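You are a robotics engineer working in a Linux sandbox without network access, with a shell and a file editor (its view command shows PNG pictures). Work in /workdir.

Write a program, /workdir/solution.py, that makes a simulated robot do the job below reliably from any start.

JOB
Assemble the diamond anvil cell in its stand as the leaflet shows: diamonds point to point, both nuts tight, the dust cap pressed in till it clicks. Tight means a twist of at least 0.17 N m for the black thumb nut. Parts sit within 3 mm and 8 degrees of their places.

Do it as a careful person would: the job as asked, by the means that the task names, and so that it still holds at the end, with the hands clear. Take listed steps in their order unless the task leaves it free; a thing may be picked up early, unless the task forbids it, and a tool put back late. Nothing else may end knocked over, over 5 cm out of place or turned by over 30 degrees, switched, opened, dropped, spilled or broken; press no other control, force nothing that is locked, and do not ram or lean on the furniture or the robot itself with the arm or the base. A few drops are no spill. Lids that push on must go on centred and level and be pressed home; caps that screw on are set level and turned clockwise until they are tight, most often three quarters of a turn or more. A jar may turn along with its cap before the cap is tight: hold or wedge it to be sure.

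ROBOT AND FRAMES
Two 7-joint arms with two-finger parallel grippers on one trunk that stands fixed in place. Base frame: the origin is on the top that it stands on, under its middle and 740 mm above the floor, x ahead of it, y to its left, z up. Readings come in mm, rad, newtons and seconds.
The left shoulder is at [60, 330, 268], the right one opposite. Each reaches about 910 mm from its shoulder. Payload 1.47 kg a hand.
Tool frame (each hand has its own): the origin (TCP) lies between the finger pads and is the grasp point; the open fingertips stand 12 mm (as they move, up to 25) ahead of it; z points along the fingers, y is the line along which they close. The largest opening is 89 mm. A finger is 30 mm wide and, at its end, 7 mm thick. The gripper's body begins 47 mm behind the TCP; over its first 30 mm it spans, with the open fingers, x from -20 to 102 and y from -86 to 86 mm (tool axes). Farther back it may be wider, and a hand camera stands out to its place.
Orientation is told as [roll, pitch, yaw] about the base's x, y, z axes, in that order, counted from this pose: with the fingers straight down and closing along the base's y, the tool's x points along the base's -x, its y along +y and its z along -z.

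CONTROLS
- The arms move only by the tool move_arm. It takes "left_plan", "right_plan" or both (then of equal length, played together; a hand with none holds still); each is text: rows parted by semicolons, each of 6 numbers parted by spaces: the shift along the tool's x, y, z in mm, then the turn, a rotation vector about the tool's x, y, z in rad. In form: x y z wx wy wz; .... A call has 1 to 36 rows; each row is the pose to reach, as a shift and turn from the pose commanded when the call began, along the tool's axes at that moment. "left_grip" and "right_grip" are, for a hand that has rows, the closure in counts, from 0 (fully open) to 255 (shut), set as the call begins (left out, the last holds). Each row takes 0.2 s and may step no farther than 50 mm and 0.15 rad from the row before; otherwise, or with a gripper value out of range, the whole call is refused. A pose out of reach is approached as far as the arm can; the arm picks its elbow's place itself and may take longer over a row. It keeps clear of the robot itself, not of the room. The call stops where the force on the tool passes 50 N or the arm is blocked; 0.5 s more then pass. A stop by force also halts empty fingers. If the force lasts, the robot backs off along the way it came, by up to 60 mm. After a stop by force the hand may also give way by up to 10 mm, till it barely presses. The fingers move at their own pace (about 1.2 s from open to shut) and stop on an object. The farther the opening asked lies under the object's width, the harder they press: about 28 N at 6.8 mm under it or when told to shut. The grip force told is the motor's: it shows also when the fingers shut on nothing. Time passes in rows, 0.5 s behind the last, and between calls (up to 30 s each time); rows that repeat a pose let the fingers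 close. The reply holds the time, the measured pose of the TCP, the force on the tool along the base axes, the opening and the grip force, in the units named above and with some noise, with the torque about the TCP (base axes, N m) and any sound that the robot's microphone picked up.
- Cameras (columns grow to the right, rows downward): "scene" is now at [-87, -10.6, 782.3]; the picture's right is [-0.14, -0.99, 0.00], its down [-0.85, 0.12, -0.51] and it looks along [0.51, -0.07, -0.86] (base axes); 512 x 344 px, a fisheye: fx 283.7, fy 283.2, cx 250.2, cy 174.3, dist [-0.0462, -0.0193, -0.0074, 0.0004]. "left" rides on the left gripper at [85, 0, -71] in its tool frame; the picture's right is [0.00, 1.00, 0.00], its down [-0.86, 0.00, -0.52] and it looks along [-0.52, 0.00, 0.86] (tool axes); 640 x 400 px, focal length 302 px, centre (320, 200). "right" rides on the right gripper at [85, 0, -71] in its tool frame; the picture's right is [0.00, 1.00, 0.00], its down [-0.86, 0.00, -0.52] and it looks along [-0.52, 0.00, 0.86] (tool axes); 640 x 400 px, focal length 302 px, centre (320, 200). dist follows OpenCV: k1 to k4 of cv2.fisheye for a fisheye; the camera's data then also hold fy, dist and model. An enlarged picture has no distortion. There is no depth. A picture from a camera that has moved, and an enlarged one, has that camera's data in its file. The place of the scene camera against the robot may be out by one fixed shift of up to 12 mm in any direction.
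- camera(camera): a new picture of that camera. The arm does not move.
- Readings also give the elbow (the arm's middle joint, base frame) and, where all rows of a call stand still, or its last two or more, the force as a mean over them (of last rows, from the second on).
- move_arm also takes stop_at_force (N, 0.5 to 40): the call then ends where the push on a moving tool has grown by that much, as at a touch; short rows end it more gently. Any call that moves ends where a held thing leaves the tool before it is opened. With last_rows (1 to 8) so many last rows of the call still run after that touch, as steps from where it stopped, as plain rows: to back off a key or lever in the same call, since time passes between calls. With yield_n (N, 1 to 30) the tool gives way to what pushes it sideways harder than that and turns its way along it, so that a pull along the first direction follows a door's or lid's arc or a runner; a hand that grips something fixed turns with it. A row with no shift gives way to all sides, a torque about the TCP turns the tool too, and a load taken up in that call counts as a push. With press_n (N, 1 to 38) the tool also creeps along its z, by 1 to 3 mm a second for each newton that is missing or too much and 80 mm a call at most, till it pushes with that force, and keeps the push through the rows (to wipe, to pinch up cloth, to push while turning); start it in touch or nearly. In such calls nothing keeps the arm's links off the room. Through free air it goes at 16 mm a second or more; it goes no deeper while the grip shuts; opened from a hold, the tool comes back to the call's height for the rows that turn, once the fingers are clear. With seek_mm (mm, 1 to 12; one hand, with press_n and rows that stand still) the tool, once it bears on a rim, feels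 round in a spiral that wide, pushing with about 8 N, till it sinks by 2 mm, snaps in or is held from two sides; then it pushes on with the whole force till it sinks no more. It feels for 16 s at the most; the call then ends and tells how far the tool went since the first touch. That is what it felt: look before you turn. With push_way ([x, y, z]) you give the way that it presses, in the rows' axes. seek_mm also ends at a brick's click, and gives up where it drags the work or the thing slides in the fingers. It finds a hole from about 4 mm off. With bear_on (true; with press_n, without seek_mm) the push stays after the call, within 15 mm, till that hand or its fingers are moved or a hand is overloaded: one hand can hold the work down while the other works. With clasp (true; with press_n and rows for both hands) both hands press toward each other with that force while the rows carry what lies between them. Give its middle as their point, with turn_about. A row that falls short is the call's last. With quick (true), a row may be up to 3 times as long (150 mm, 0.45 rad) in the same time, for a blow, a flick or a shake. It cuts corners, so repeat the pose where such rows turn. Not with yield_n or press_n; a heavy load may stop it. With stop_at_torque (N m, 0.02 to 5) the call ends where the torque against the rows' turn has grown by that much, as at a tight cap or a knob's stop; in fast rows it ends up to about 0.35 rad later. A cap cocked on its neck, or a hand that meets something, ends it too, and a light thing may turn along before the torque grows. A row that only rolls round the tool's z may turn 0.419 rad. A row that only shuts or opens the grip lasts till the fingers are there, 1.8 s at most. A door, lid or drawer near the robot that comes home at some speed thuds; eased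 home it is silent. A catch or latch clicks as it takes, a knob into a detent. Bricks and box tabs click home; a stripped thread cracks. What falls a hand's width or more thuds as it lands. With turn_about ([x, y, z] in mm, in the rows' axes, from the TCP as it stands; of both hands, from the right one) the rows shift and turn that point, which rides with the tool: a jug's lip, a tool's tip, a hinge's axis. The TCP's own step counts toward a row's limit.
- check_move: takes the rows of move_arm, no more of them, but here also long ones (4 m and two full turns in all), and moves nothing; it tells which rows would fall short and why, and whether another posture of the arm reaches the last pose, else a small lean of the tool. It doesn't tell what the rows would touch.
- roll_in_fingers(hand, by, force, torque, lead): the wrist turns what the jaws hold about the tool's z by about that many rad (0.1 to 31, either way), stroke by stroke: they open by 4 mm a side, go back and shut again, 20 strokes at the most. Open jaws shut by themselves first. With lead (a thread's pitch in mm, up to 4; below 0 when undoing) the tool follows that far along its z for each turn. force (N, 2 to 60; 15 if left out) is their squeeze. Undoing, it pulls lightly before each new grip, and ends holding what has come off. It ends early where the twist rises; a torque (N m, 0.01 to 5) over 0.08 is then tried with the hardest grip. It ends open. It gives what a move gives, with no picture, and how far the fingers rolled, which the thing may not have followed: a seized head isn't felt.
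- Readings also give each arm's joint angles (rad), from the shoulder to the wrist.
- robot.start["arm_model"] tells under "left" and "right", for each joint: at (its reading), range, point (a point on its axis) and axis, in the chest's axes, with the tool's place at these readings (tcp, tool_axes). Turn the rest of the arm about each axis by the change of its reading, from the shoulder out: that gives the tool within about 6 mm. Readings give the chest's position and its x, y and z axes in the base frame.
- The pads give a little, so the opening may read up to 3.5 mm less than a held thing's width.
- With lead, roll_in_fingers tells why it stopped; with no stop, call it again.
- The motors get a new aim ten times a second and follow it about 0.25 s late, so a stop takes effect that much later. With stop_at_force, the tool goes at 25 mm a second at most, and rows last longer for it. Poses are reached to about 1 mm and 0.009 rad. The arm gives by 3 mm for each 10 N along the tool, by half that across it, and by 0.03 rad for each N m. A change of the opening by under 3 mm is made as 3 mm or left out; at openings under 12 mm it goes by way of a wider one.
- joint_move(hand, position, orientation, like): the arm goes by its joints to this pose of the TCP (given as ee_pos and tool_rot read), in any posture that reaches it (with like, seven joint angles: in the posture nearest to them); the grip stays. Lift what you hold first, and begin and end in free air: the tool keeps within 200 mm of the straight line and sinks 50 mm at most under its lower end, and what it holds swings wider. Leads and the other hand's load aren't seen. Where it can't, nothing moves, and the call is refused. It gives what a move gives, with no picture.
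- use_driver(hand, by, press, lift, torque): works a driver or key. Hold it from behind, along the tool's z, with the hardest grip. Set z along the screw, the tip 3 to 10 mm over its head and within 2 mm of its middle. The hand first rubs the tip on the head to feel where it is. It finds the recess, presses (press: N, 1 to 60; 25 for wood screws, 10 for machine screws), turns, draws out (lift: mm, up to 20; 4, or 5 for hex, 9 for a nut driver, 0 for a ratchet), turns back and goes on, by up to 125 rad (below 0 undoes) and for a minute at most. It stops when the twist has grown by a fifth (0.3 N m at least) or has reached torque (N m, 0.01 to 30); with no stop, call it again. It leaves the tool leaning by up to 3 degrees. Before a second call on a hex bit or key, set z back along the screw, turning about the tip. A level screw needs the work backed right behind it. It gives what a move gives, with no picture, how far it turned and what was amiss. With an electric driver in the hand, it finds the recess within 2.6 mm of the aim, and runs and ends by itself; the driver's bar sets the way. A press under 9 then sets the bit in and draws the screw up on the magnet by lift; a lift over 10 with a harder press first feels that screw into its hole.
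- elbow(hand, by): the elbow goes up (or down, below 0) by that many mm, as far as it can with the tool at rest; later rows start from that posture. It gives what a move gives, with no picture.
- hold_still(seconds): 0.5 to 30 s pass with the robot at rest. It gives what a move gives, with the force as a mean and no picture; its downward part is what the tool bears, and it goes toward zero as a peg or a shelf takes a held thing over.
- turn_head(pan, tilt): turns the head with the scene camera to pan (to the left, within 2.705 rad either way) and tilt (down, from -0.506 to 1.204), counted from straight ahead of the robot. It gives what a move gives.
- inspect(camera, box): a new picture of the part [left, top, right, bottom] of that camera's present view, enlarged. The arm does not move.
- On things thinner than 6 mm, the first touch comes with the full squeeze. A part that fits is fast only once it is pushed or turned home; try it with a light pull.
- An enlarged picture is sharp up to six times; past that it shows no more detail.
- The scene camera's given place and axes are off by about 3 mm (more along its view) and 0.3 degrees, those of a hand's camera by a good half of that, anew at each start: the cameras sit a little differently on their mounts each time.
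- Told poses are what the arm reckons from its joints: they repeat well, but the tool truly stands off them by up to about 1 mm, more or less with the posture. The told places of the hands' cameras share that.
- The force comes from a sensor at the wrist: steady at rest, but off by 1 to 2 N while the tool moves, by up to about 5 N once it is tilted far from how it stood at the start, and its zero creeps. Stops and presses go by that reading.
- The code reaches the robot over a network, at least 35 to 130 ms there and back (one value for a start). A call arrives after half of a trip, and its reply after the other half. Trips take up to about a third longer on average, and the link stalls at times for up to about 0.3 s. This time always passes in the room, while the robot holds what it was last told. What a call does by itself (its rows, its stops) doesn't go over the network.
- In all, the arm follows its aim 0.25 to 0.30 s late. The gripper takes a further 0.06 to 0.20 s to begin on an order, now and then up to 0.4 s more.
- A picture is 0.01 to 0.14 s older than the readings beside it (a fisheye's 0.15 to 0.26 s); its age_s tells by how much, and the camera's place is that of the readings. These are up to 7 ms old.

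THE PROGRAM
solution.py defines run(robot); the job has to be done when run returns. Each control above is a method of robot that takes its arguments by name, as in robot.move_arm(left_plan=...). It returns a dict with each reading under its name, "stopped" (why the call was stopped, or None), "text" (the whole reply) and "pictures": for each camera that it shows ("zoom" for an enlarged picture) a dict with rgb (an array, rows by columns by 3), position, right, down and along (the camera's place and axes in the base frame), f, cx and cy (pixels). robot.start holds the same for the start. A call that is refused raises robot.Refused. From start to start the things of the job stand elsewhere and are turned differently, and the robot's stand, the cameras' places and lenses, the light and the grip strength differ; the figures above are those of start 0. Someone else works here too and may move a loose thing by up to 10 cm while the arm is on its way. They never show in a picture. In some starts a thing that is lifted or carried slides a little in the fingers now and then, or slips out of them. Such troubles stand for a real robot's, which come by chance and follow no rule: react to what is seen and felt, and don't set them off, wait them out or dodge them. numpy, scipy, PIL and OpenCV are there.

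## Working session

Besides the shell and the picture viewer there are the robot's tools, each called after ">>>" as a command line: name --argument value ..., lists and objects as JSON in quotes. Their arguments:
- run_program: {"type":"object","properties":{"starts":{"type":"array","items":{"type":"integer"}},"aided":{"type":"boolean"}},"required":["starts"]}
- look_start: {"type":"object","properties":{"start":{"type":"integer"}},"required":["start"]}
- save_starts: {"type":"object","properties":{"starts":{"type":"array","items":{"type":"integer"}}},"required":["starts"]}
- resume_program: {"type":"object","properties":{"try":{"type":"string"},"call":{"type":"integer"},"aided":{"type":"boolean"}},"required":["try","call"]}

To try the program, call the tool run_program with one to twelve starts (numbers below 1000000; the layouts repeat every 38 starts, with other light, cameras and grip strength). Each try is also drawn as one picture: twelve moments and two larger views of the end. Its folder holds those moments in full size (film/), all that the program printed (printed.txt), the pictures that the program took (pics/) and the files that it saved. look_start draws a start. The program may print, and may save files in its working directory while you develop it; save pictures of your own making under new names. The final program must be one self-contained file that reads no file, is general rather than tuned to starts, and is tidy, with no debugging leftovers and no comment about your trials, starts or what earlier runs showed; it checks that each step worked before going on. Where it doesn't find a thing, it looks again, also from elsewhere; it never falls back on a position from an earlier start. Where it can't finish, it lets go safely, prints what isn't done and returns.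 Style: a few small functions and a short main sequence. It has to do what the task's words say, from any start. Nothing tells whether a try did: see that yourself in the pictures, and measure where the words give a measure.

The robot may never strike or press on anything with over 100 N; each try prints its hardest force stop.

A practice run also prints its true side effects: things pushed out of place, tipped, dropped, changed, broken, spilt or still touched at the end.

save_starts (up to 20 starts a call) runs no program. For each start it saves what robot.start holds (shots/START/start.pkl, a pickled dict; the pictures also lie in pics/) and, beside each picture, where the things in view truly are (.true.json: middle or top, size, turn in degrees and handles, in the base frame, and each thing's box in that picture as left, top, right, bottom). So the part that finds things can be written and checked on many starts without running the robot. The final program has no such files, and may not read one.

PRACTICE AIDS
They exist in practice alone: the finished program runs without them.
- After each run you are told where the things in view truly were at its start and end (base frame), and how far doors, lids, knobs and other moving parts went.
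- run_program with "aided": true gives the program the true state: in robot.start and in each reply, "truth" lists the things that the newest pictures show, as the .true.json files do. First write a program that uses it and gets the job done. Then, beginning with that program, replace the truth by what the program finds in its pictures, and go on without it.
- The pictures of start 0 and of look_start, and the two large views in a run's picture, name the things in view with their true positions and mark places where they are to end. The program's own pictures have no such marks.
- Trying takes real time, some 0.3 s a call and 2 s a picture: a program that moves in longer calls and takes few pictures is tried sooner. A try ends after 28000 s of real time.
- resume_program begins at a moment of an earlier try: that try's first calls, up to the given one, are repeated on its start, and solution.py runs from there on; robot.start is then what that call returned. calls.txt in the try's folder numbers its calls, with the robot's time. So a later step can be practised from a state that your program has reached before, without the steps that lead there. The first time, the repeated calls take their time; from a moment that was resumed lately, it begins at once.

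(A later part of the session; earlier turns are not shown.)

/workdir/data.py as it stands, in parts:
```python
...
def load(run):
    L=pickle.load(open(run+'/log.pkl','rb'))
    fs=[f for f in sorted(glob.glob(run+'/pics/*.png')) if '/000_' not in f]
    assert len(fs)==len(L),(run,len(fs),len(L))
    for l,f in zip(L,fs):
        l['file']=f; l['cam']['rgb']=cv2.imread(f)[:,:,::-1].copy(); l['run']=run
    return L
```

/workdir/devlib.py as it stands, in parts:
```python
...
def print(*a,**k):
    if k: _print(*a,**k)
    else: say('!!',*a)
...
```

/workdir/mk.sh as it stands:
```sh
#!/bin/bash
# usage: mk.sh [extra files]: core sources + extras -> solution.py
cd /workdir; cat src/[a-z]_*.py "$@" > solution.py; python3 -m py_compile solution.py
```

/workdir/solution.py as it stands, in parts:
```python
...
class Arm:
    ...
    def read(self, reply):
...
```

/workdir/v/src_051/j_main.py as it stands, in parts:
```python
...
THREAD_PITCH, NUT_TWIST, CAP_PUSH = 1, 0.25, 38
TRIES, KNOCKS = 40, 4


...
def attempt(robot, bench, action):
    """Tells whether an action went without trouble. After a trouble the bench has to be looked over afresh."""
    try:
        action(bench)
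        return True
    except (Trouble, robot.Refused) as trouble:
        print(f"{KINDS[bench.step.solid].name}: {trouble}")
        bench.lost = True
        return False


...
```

```bash
cd /workdir; ls runs/051_start174 runs/051_start174/film; ls runs/051_start174/pics | wc -l; for d in runs/051_*; do echo "$d: $(cat $d/printed.txt | tr '\n' ';')"; done; tail -5 runs/051_start174/calls.txt; cat devlib.py | head -70; tail -30 runs/041_start54/log.txt | cut -c1-220; df -h /workdir | tail -1
```

```text
runs/051_start174:
calls.txt
film
film.png
pics
printed.txt
solution.py

runs/051_start174/film:
00_0s.png
01_37s.png
02_88s.png
03_135s.png
04_207s.png
05_309s.png
06_478s.png
07_663s.png
08_820s.png
09_1006s.png
10_1289s.png
11_1447s.png
312
runs/051_start162: 
runs/051_start163: copper gasket: the fingers did not close on it;
runs/051_start166: 
runs/051_start167: 
runs/051_start168: 
runs/051_start169: studded platen: it has slipped from the fingers;drilled platen: it has slipped from the fingers;spring stack: the fingers did not close on it;spring stack: the fingers did not close on it;dust cap: it has slipped from the fingers;
runs/051_start170: brass rocker: the fingers did not close on it;
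runs/051_start171: thumb nut: there is no room for the hand;
runs/051_start172: thumb nut: the fingers did not close on it;
runs/051_start173: studded platen: it has slipped from the fingers;studded platen: the stand is not where it was;
runs/051_start174: studded platen: it has moved in the fingers;copper gasket: the fingers did not close on it;
runs/051_start175: 
654 1438.0 s move_arm
655 1438.9 s move_arm
656 1440.5 s move_arm
657 1443.3 s move_arm
658 1447.0 s move_arm

import pickle,time,sys,traceback
np.set_printoptions(precision=1, suppress=True, linewidth=170)
LOG=[]; OUT=open('log.txt','w'); SPY=None; T0=time.time()
import builtins
def say(*a): builtins.print(*a,file=OUT,flush=True)
_print=print
def print(*a,**k):
    if k: _print(*a,**k)
    else: say('!!',*a)
def extras(r): return {k:v for k,v in r.items() if v is not None and v!='row 1' and 'joints allow' not in k and not k.startswith(('left_','right_','truth','pict','text','chest','head','stopped in','stops so far','hardest')) and k!='t'}
class Spy:
    def __init__(s,robot): s.robot=robot; s.start=robot.start; s.Refused=robot.Refused; s.truth=robot.start.get('truth',[]); s.n=0; s.t=0
    def __getattr__(s,k):
        f=getattr(s.robot,k)
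        def g(**kw):
            r=f(**kw); s.n+=1; s.last=r; s.t=r.get('t',s.t)
            if r.get('pictures'): s.truth=r.get('truth',s.truth)
            o={a:b for a,b in kw.items() if 'plan' not in a and 'grip' not in a and a!='push_way'}
            if k=='check_move':
                if 'fall short' in r['text']: say('      no:',r['text'][:140].replace('\n',' '))
            elif k not in('camera','inspect','elbow') and (extras(r) or o):
                h=kw.get('hand') or ('left' if 'left_plan' in kw else 'right'); e=extras(r)
                if 'changed by as much' in e.get('stopped',''): e['stopped']='touch'
                say('      #%d'%s.n,k,o,r[h+'_ee_pos'],'F',r[h+'_force'],'w',r[h+'_gripper_width'],e)
            return r
        return g
def keep(tag,views,**kw):
    LOG.append(tag); pickle.dump(dict(tag=tag,truth=SPY.truth,views=[dict(png=cv2.imencode('.png',v.rgb.astype('u1'))[1],clear=cv2.imencode('.png',v.clear)[1],f=v.f,middle=v.middle,told=v.told,camera=v.camera,white=v.arm.white,blk=pk(v.blockers)) for v in views],**kw),open('k_%03d_%s.pkl'%(len(LOG),tag.replace(' ','_')),'wb'))
    return len(LOG)
def nm(s): return [k for k,v in globals().items() if v is s and k.isupper()][0]
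def pk(things): return [(nm(t.solid),t.pose) for t in things]
def show(T): return '%s t%.0f h%.0f'%(T[:3,3],np.degrees(tilt(T)),np.degrees(heading(T[:3,2] if .05<tilt(T)<3.1 else T[:3,0])))
def vs_truth(solid,T):
    w=KINDS[solid].name.split()[0 if solid in PLATENS else -1]; c=apply(T,(0,0,38 if solid is STUDDED else 6 if solid is DRILLED else 1 if solid is ANVIL else 0))
    t=min([t for t in SPY.truth if w in t['name'] and 'size' in t and 'board' not in t['name'] and 'leaflet' not in t['name']],key=lambda t:norm(c-t['centre']),default=None)
    return 'err %s true t%d'%(c-t['centre'],t['tilt']) if t else ''
def around(owner,name):
    def deco(f):
        old=owner[name] if isinstance(owner,dict) else getattr(owner,name)
        new=lambda *a,**k:f(old,*a,**k)
        if isinstance(owner,dict): owner[name]=new
        else: setattr(owner,name,new)
    return deco
G=globals(); SEEN=[]
@around(G,'convincing')
def _(old,m,views):
    r=old(m,views); SEEN.append((m,r,views)); return r
def seen(): return ' '.join('%s:%.0f/%.2f%s'%(nm(m.solid),m.score,m.share,'' if r else 'x') for m,r,_ in SEEN)
@around(G,'examine')
def _(old,bench,solids,point,expected=None):
    SEEN.clear(); r=old(bench,solids,point,expected)
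    n=keep('ex',SEEN[0][2],point=point,expected=expected,matches=[(nm(m.solid),m.pose) for m,_,_ in SEEN],found=r and pk([r])[0])
    say('  examine k%d'%n,point,'->',r and '%s %s %s'%(nm(r.solid),show(r.pose),vs_truth(r.solid,r.pose)),'|',seen()); return r
@around(G,'check_hold')
def _(old,bench,arm):
    SEEN.clear(); a=arm.load.pose
    try: return old(bench,arm)
    finally:
        b=arm.load.pose; n=SEEN and keep('held',SEEN[0][2],hand=arm.pose,before=a,after=b,solid=nm(arm.load.solid),width=arm.opening)
        say('  in hand k%s'%n,b[:3,3]-a[:3,3],np.degrees(rotvec(b@inv(a))),vs_truth(arm.load.solid,arm.pose@b),seen())
@around(G,'follow_stand')
def _(old,bench,views):
    a=bench.stand; n=keep('stand',views,stand=a,done=len(bench.done)); old(bench,views); say('  stand k%d'%n,bench.stand[:3,3]-a[:3,3],'%.2f'%np.degrees(rotvec(bench.stand@inv(a))[2]))
@around(Bench,'look_round')
def _(old,bench):
    v=old(bench); say('look round k%d'%keep('over',v,things=pk(bench.boards+bench.scenery+bench.loose),stand=bench.stand,done=len(bench.done))); return v
@around(G,'calibrate')
def _(old,bench,arm):
    old(bench,arm); say('mount',arm.name,arm.mount[:3,3],rotvec(arm.mount)*1000,show(bench.stand))
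== step tighten NUT call 659 t 1465.9 real 2114 cpu 177
  stand k79 [0.3 0.2 0. ] -1.29
    take_hold right cost 2.5 [349.9 -82.9 116.8] lean [0. 0.] yaw -144  hold phi 0 at [ 0.   0.  22.9] w25 direct True 1s
      #669 move_arm {'stop_at_force': 5} [350.1, -83.0, 117.1] F [1.0, -0.2, 0.1] w 31.1 {}
      #671 roll_in_fingers {'hand': 'right', 'by': 15.707963267948966, 'lead': 1, 'torque': 0.25} [350.0, -82.4, 117.1] F [1.0, -0.2, -0.2] w 37.4 {'stopped': 'the twist at the wrist rose to the torque asked for', 'finge
== step tighten NUT call 673 t 1499.3 real 2156 cpu 179
  stand k80 [ 0.  -0.3  0. ] 0.26
    take_hold right cost 2.5 [325.7 -19.7 116.8] lean [0. 0.] yaw -131  hold phi 0 at [ 0.   0.  22.9] w25 direct True 1s
      #684 move_arm {'stop_at_force': 5} [325.5, -19.5, 116.8] F [1.2, -0.2, 0.3] w 30.8 {}
      #686 roll_in_fingers {'hand': 'right', 'by': 15.707963267948966, 'lead': 1, 'torque': 0.25} [325.5, -19.6, 116.7] F [1.3, -0.3, 0.1] w 37.4 {'stopped': 'the twist at the wrist rose to the torque asked for', 'finger
== step 12 CAP call 688 t 1532.4 real 2201 cpu 181
  examine k81 [ 102.8 -226.5   10.6] -> CAP [ 102.7 -227.    10.1] t0 h0 err [-0.3 -1.   1.1] true t0 | CAP:99/0.74 CAP:98/0.74
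    take_hold right cost 4.3 [ 103.8 -223.2   37.7] lean [-28.8   8.4] yaw -106  hold phi 30 at [10.4  0.  25.9] w18 direct True 5s
      #699 move_arm {'stop_at_force': 5} [104.1, -223.6, 37.9] F [0.9, -0.1, 0.2] w 23.4 {}
      #701 move_arm {'stop_at_force': 40} [106.9, -212.4, 59.8] F [0.8, -0.2, 0.2] w 17.8 {}
    insert right cost 3.8 [336.6 -48.1 108.3] lean [-28.1 -10.7] yaw -69  0s
    insert right cost 8.0 [351.9 -87.8 153.8] lean [-0. -0.] yaw -69  0s
  in hand k82 [-0.5 -0.2  0.5] [ 0.4  0.2 -0.3] err [-1.6 -0.5  0.1] true t31 CAP:39/0.86
  stand k83 [ 0.2  0.1 -0. ] -0.34
    insert right cost 3.7 [336.6 -47.3 108.5] lean [-28.2 -11. ] yaw -69  0s
      #709 move_arm {'stop_at_force': 4} [336.9, -47.2, 110.6] F [1.3, -0.2, 1.6] w 17.8 {'stopped': 'touch'}
== step 12 CAP call 711 t 1573.1 real 2249 cpu 188
  examine k84 [338.4 -51.4  82.7] -> CAP [338.1 -51.4  82.5] t0 h-69 err [-0.9 -0.4  0.5] true t0 | CAP:129/0.90 CAP:132/0.91
== step press_home CAP call 718 t 1582.6 real 2258 cpu 190
  stand k85 [ 0.1 -0.4 -0. ] 0.01
    press_home right cost 14.7 [338.2 -51.7 114.4] lean [0. 0.] yaw -135  0s
      #727 move_arm {'stop_at_force': 3} [338.4, -51.6, 115.3] F [1.1, -0.1, 1.0] w 0.0 {'stopped': 'touch'}
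      #728 move_arm {'press_n': 38} [339.4, -51.2, 113.6] F [-11.1, -13.5, 38.9] w 0.0 {'heard': 'snap'}
== step withdraw CAP call 729 t 1603.9 real 2288 cpu 191
end t 1612.3 real 2294 cpu 191
/dev/vda        252G   12G   70G  14% /
```

View /workdir/runs/051_start174/film.png

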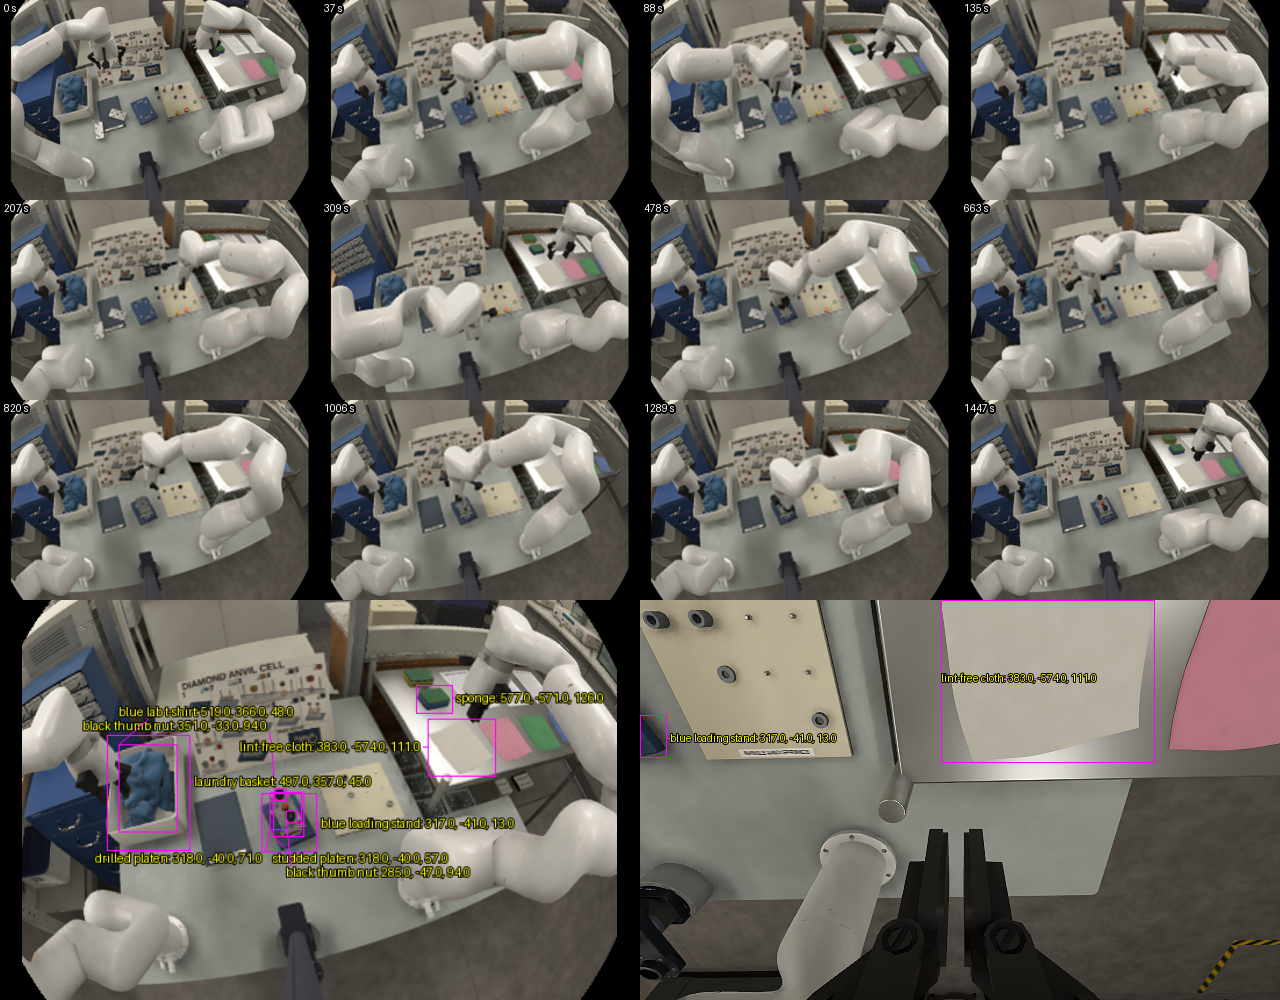

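```bash
cd /workdir && cat > t60.py <<'EOF'
import pickle,glob,numpy as np,sys
rows={}
for d in sorted(sum([glob.glob('runs/%s_*'%r) for r in sys.argv[1:]],[])):
    ks=sorted(glob.glob(d+'/k_*.pkl'))
    last={}; stand=None
    for k in ks:
        try: t=pickle.load(open(k,'rb'))['truth']
        except Exception as e: continue
        st=[x for x in t if 'stand' in x['name']]
        if not st: continue
        s=np.array(st[0]['centre'])
        for x in t:
            if 'centre' not in x: continue
            c=np.array(x['centre'])
            for nm,z in (('studded',57),('rocker',33),('diamond',44),('gasket',52),('diamond',60),('drilled',71),('cap',81.5)):
                if nm in x['name'] and abs(c[2]-z)<1.1 and np.hypot(*(c-s)[:2])<6: last[nm+str(int(z))]=(c-s)[:2]
    print(d[5:],' '.join('%s(%d,%d)'%(k[:3]+k[-2:],*v) for k,v in last.items()))
    for k,v in last.items(): rows.setdefault(k,[]).append(v)
for k,v in rows.items():
    v=np.array(v); print(k,len(v),'mean',v.mean(0).round(2),'sd',np.sqrt(np.maximum(v.var(0)-1/6,0)).round(2),'max',np.hypot(*v.T).max().round(1))
EOF
python3 t60.py 036 038 041 047; python3 -c "
import pickle,glob
print(pickle.load(open(sorted(glob.glob('runs/041_start54/k_*'))[-2],'rb'))['truth'][:4])"
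```

```text
036_start22 stu57(1,1) roc33(1,1) dia44(0,1) gas52(1,1) dia60(1,1) dri71(1,1) cap81(1,1)
036_start39 stu57(-1,1) roc33(0,1) dia44(0,0) gas52(0,1) dia60(0,1) dri71(0,1) cap81(0,1)
036_start40 stu57(0,0)
036_start43 stu57(0,-1) roc33(0,-1) dia44(0,0) gas52(0,0) dia60(0,0) dri71(0,0) cap81(0,-1)
036_start45 stu57(1,-1) roc33(1,-1) dia44(1,-1) gas52(1,-1) dia60(1,-1) dri71(1,-1) cap81(0,-1)
036_start46 stu57(0,0)
036_start49 stu57(-1,0) roc33(0,0) dia44(0,1) gas52(-1,1) dia60(-1,1) dri71(-1,1) cap81(-1,1)
036_start55 stu57(0,0) roc33(0,1) dia44(-1,1) gas52(0,1) dia60(0,1) dri71(0,0) cap81(0,0)
036_start59 stu57(0,0) roc33(0,0) dia44(0,1) gas52(0,1) dia60(1,1) dri71(0,1) cap81(0,1)
036_start62 stu57(0,0) roc33(0,1) dia44(1,1) gas52(1,1) dia60(1,1) dri71(0,1) cap81(0,1)
036_start64 stu57(0,0) roc33(0,0) dia44(1,0) gas52(0,0) dia60(0,0) dri71(0,0) cap81(0,0)
036_start65 stu57(0,-1) roc33(-1,-1) dia44(-1,0) gas52(-2,0) dia60(-2,0) dri71(-1,0) cap81(-1,-1)
038_start40 stu57(0,-1) roc33(1,-1) dia44(1,-1) gas52(1,-1) dia60(1,-2) dri71(1,-1) cap81(1,-1)
038_start41 stu57(0,0) roc33(1,0) dia44(1,0) gas52(1,0) dia60(1,0) dri71(0,1) cap81(1,1)
038_start42 stu57(-1,1) roc33(-1,1) dia44(0,1) gas52(0,1) dia60(0,2) dri71(0,1) cap81(0,2)
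038_start44 stu57(0,-1) roc33(1,0) dia44(1,1) gas52(1,0) dia60(1,1) dri71(1,0) cap81(1,0)
038_start46 stu57(1,0) roc33(1,1) dia44(2,1) gas52(2,1) dia60(1,1) dri71(1,1) cap81(1,1)
038_start47 stu57(0,1) roc33(0,1) dia44(0,1) gas52(0,1) dia60(0,1) dri71(0,1) cap81(1,1)
038_start48 stu57(0,0) roc33(0,0) dia44(0,1) gas52(0,0) dia60(0,0) dri71(0,0) cap81(0,0)
038_start50 stu57(0,0) roc33(0,1) dia44(0,1) gas52(-1,0) dia60(-1,0) dri71(0,0) cap81(0,0)
038_start52 stu57(0,0) roc33(0,1) dia44(1,1) gas52(1,1) dia60(1,1) dri71(1,0) cap81(1,0)
038_start53 stu57(0,0) roc33(0,1) dia44(1,0) gas52(1,1) dia60(1,1) dri71(0,0) cap81(1,1)
038_start93 stu57(1,0) roc33(1,0) dia44(1,0) gas52(2,0) dia60(1,0) dri71(1,0) cap81(1,0)
038_start97 stu57(0,0) roc33(0,0) dia44(0,0) gas52(-1,0) dia60(0,0) dri71(0,0) cap81(0,1)
041_start54 stu57(0,-1) roc33(0,-1) dia44(1,-1) gas52(1,-1) dia60(1,-1) dri71(0,-1) cap81(0,-1)
041_start58 stu57(0,0) roc33(0,1) dia44(0,0) gas52(0,1) dia60(1,1) dri71(0,1) cap81(0,1)
041_start61 stu57(1,-1) roc33(1,-1) dia44(1,-1) gas52(1,-1) dia60(1,-1) dri71(0,-1) cap81(0,-1)
041_start63 stu57(-1,0) roc33(-1,0) dia44(-1,0) gas52(0,0) dia60(0,0) dri71(0,-1) cap81(-1,-1)
041_start76 stu57(0,0) roc33(0,1) dia44(0,1) gas52(1,0) dia60(1,0) dri71(0,0) cap81(0,0)
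041_start77 stu57(0,0) roc33(0,0) dia44(1,1) gas52(0,0) dia60(0,0) dri71(0,0) cap81(0,0)
041_start78 stu57(0,0) roc33(0,0) dia44(1,0) gas52(0,0) dia60(1,0) dri71(1,0) cap81(1,0)
041_start81 stu57(0,0) roc33(0,1) dia44(-1,0) gas52(0,0) dia60(0,0) dri71(0,1) cap81(0,1)
041_start83 stu57(0,-1) roc33(0,0) dia44(0,0) gas52(0,0) dia60(0,1) dri71(0,0) cap81(0,-1)
041_start87 stu57(-1,1) roc33(-1,1) dia44(-1,1) gas52(-1,1) dia60(-1,1) dri71(-1,1)
041_start89 stu57(0,1) roc33(0,1) dia44(0,1) gas52(0,1) dia60(0,1) dri71(0,0) cap81(1,1)
041_start94 stu57(-1,0) roc33(0,1) dia44(0,1) gas52(0,1) dia60(0,1) dri71(0,1) cap81(0,1)
047_start130 stu57(0,-1) roc33(0,0) dia44(0,0) gas52(1,-1) dia60(1,-1) dri71(1,-1) cap81(1,0)
047_start131 stu57(0,0) roc33(1,0) dia44(1,1) gas52(1,1)
047_start132 stu57(0,0) roc33(0,0) dia44(0,0) gas52(0,2) dia60(0,2) dri71(0,1) cap81(0,2)
047_start133 stu57(0,0) roc33(0,1) dia44(1,1) gas52(0,1) dia60(0,1)
047_start134 stu57(0,1) roc33(1,1) dia44(1,1) gas52(1,2) dia60(1,2) dri71(0,1) cap81(1,2)
047_start135 stu57(0,0) roc33(1,1) dia44(0,0) gas52(0,0) dia60(0,0)
047_start136 stu57(1,1) roc33(1,1) dia44(0,1) gas52(0,0) dia60(1,1) dri71(1,1) cap81(1,1)
047_start137 stu57(0,-1) roc33(0,-1) dia44(1,1) gas52(1,-1) dia60(1,-1) dri71(0,-1) cap81(0,-1)
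047_start138 stu57(0,0) roc33(0,0) dia44(0,0) gas52(0,0) dia60(0,1) dri71(0,0) cap81(1,0)
047_start139 stu57(0,-1) roc33(0,-1) dia44(0,-1) gas52(1,-1) dia60(1,0) dri71(1,0) cap81(1,0)
047_start140 stu57(0,0) roc33(0,0) dia44(1,0) gas52(1,1) dia60(1,1) dri71(0,0) cap81(0,0)
047_start141 stu57(0,0) roc33(-1,0) dia44(0,0) gas52(-1,1) dia60(0,1) dri71(0,1) cap81(0,1)
studded57 48 mean [ 0.   -0.06] sd [0.29 0.47] max 1.4
rocker33 46 mean [0.15 0.26] sd [0.42 0.61] max 1.4
diamond44 46 mean [0.33 0.37] sd [0.56 0.53] max 2.2
gasket52 46 mean [0.3  0.35] sd [0.69 0.67] max 2.2
diamond60 45 mean [0.38 0.44] sd [0.58 0.75] max 2.2
drilled71 43 mean [0.19 0.23] sd [0.35 0.58] max 1.4
cap81 42 mean [0.31 0.31] sd [0.44 0.79] max 2.2
[{'name': 'blue loading stand', 'centre': [339.0, -50.0, 13.0], 'size': [140.0, 100.0, 25.0], 'yaw': -68.0, 'tilt': 0, 'foot_top_z': [0.0, 25.0]}, {'name': 'brass rocker', 'centre': [339.0, -51.0, 33.0], 'size': [22.0, 22.0, 12.0], 'yaw': -174.0, 'tilt': 0, 'foot_top_z': [27.0, 39.0]}, {'name': 'studded platen', 'centre': [339.0, -51.0, 57.0], 'size': [90.0, 48.0, 76.0], 'yaw': -69.0, 'tilt': 0, 'foot_top_z': [19.0, 95.0]}, {'name': 'drilled platen', 'centre': [339.0, -51.0, 71.0], 'size': [90.0, 48.0, 12.0], 'yaw': 111.0, 'tilt': 0, 'foot_top_z': [65.0, 77.0]}]
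```

```bash
cd /workdir && export OMP_NUM_THREADS=1 OPENBLAS_NUM_THREADS=1 && python3 - <<'EOF'
p='src/j_main.py'; s=open(p).read()
a="TRIES, KNOCKS = 40, 4\n"; assert s.count(a)==1
s=s.replace(a,a+"UNUSABLE_PICTURE = (ValueError, IndexError, cv2.error)\n")
a="except (Trouble, robot.Refused) as trouble:"; assert s.count(a)==1
s=s.replace(a,"except (Trouble, robot.Refused, *UNUSABLE_PICTURE) as trouble:")
open(p,'w').write(s)
EOF
./mk.sh && python3 smoke.py && grep -n "print(\|open(\|pickle\|truth\|import " solution.py; grep -n "#" solution.py; python3 -m pyflakes solution.py 2>/dev/null; mkdir -p v/src_052 && cp src/* v/src_052/; sync
```

```text
long lines [] 1575
done 13 3 47s
6:import copy
7:import re
8:from collections import namedtuple
9:from functools import lru_cache
10:from itertools import islice, product
12:import cv2
13:import numpy as np
14:from scipy import ndimage
15:from scipy.spatial.transform import Rotation
1553:        print(f"{KINDS[bench.step.solid].name}: {trouble}")
1572:        print("Not done: the hands are not clear")
1574:        print("Not done:", action.__name__.replace("_", " "), KINDS[step.solid].name)
27:# ---------------------------------------------------------------- geometry
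125:# ---------------------------------------------------------------- shapes
271:# width: between the fingers; band: the stretch of its axis that they can grip; bite: how much of that is free at its seat;
272:# run: how far it slides to its seat; steady: the tilt from which it drops back upright;
273:# score: the least that its edges score in a picture; colours: see View.tints.
288:PROUD = {NUT: 6.5, CAP: 1.4}  # how far over its seat a part stands before it is screwed or pressed home
290:# The leaflet's steps: each part and its seat in the stand's frame.
304:# ---------------------------------------------------------------- seeing
633:# ---------------------------------------------------------------- the arms
861:# ---------------------------------------------------------------- room for the hand
922:# ---------------------------------------------------------------- the bench
1052:# ---------------------------------------------------------------- finding things
1228:# ---------------------------------------------------------------- handling
1465:# ---------------------------------------------------------------- the job
```

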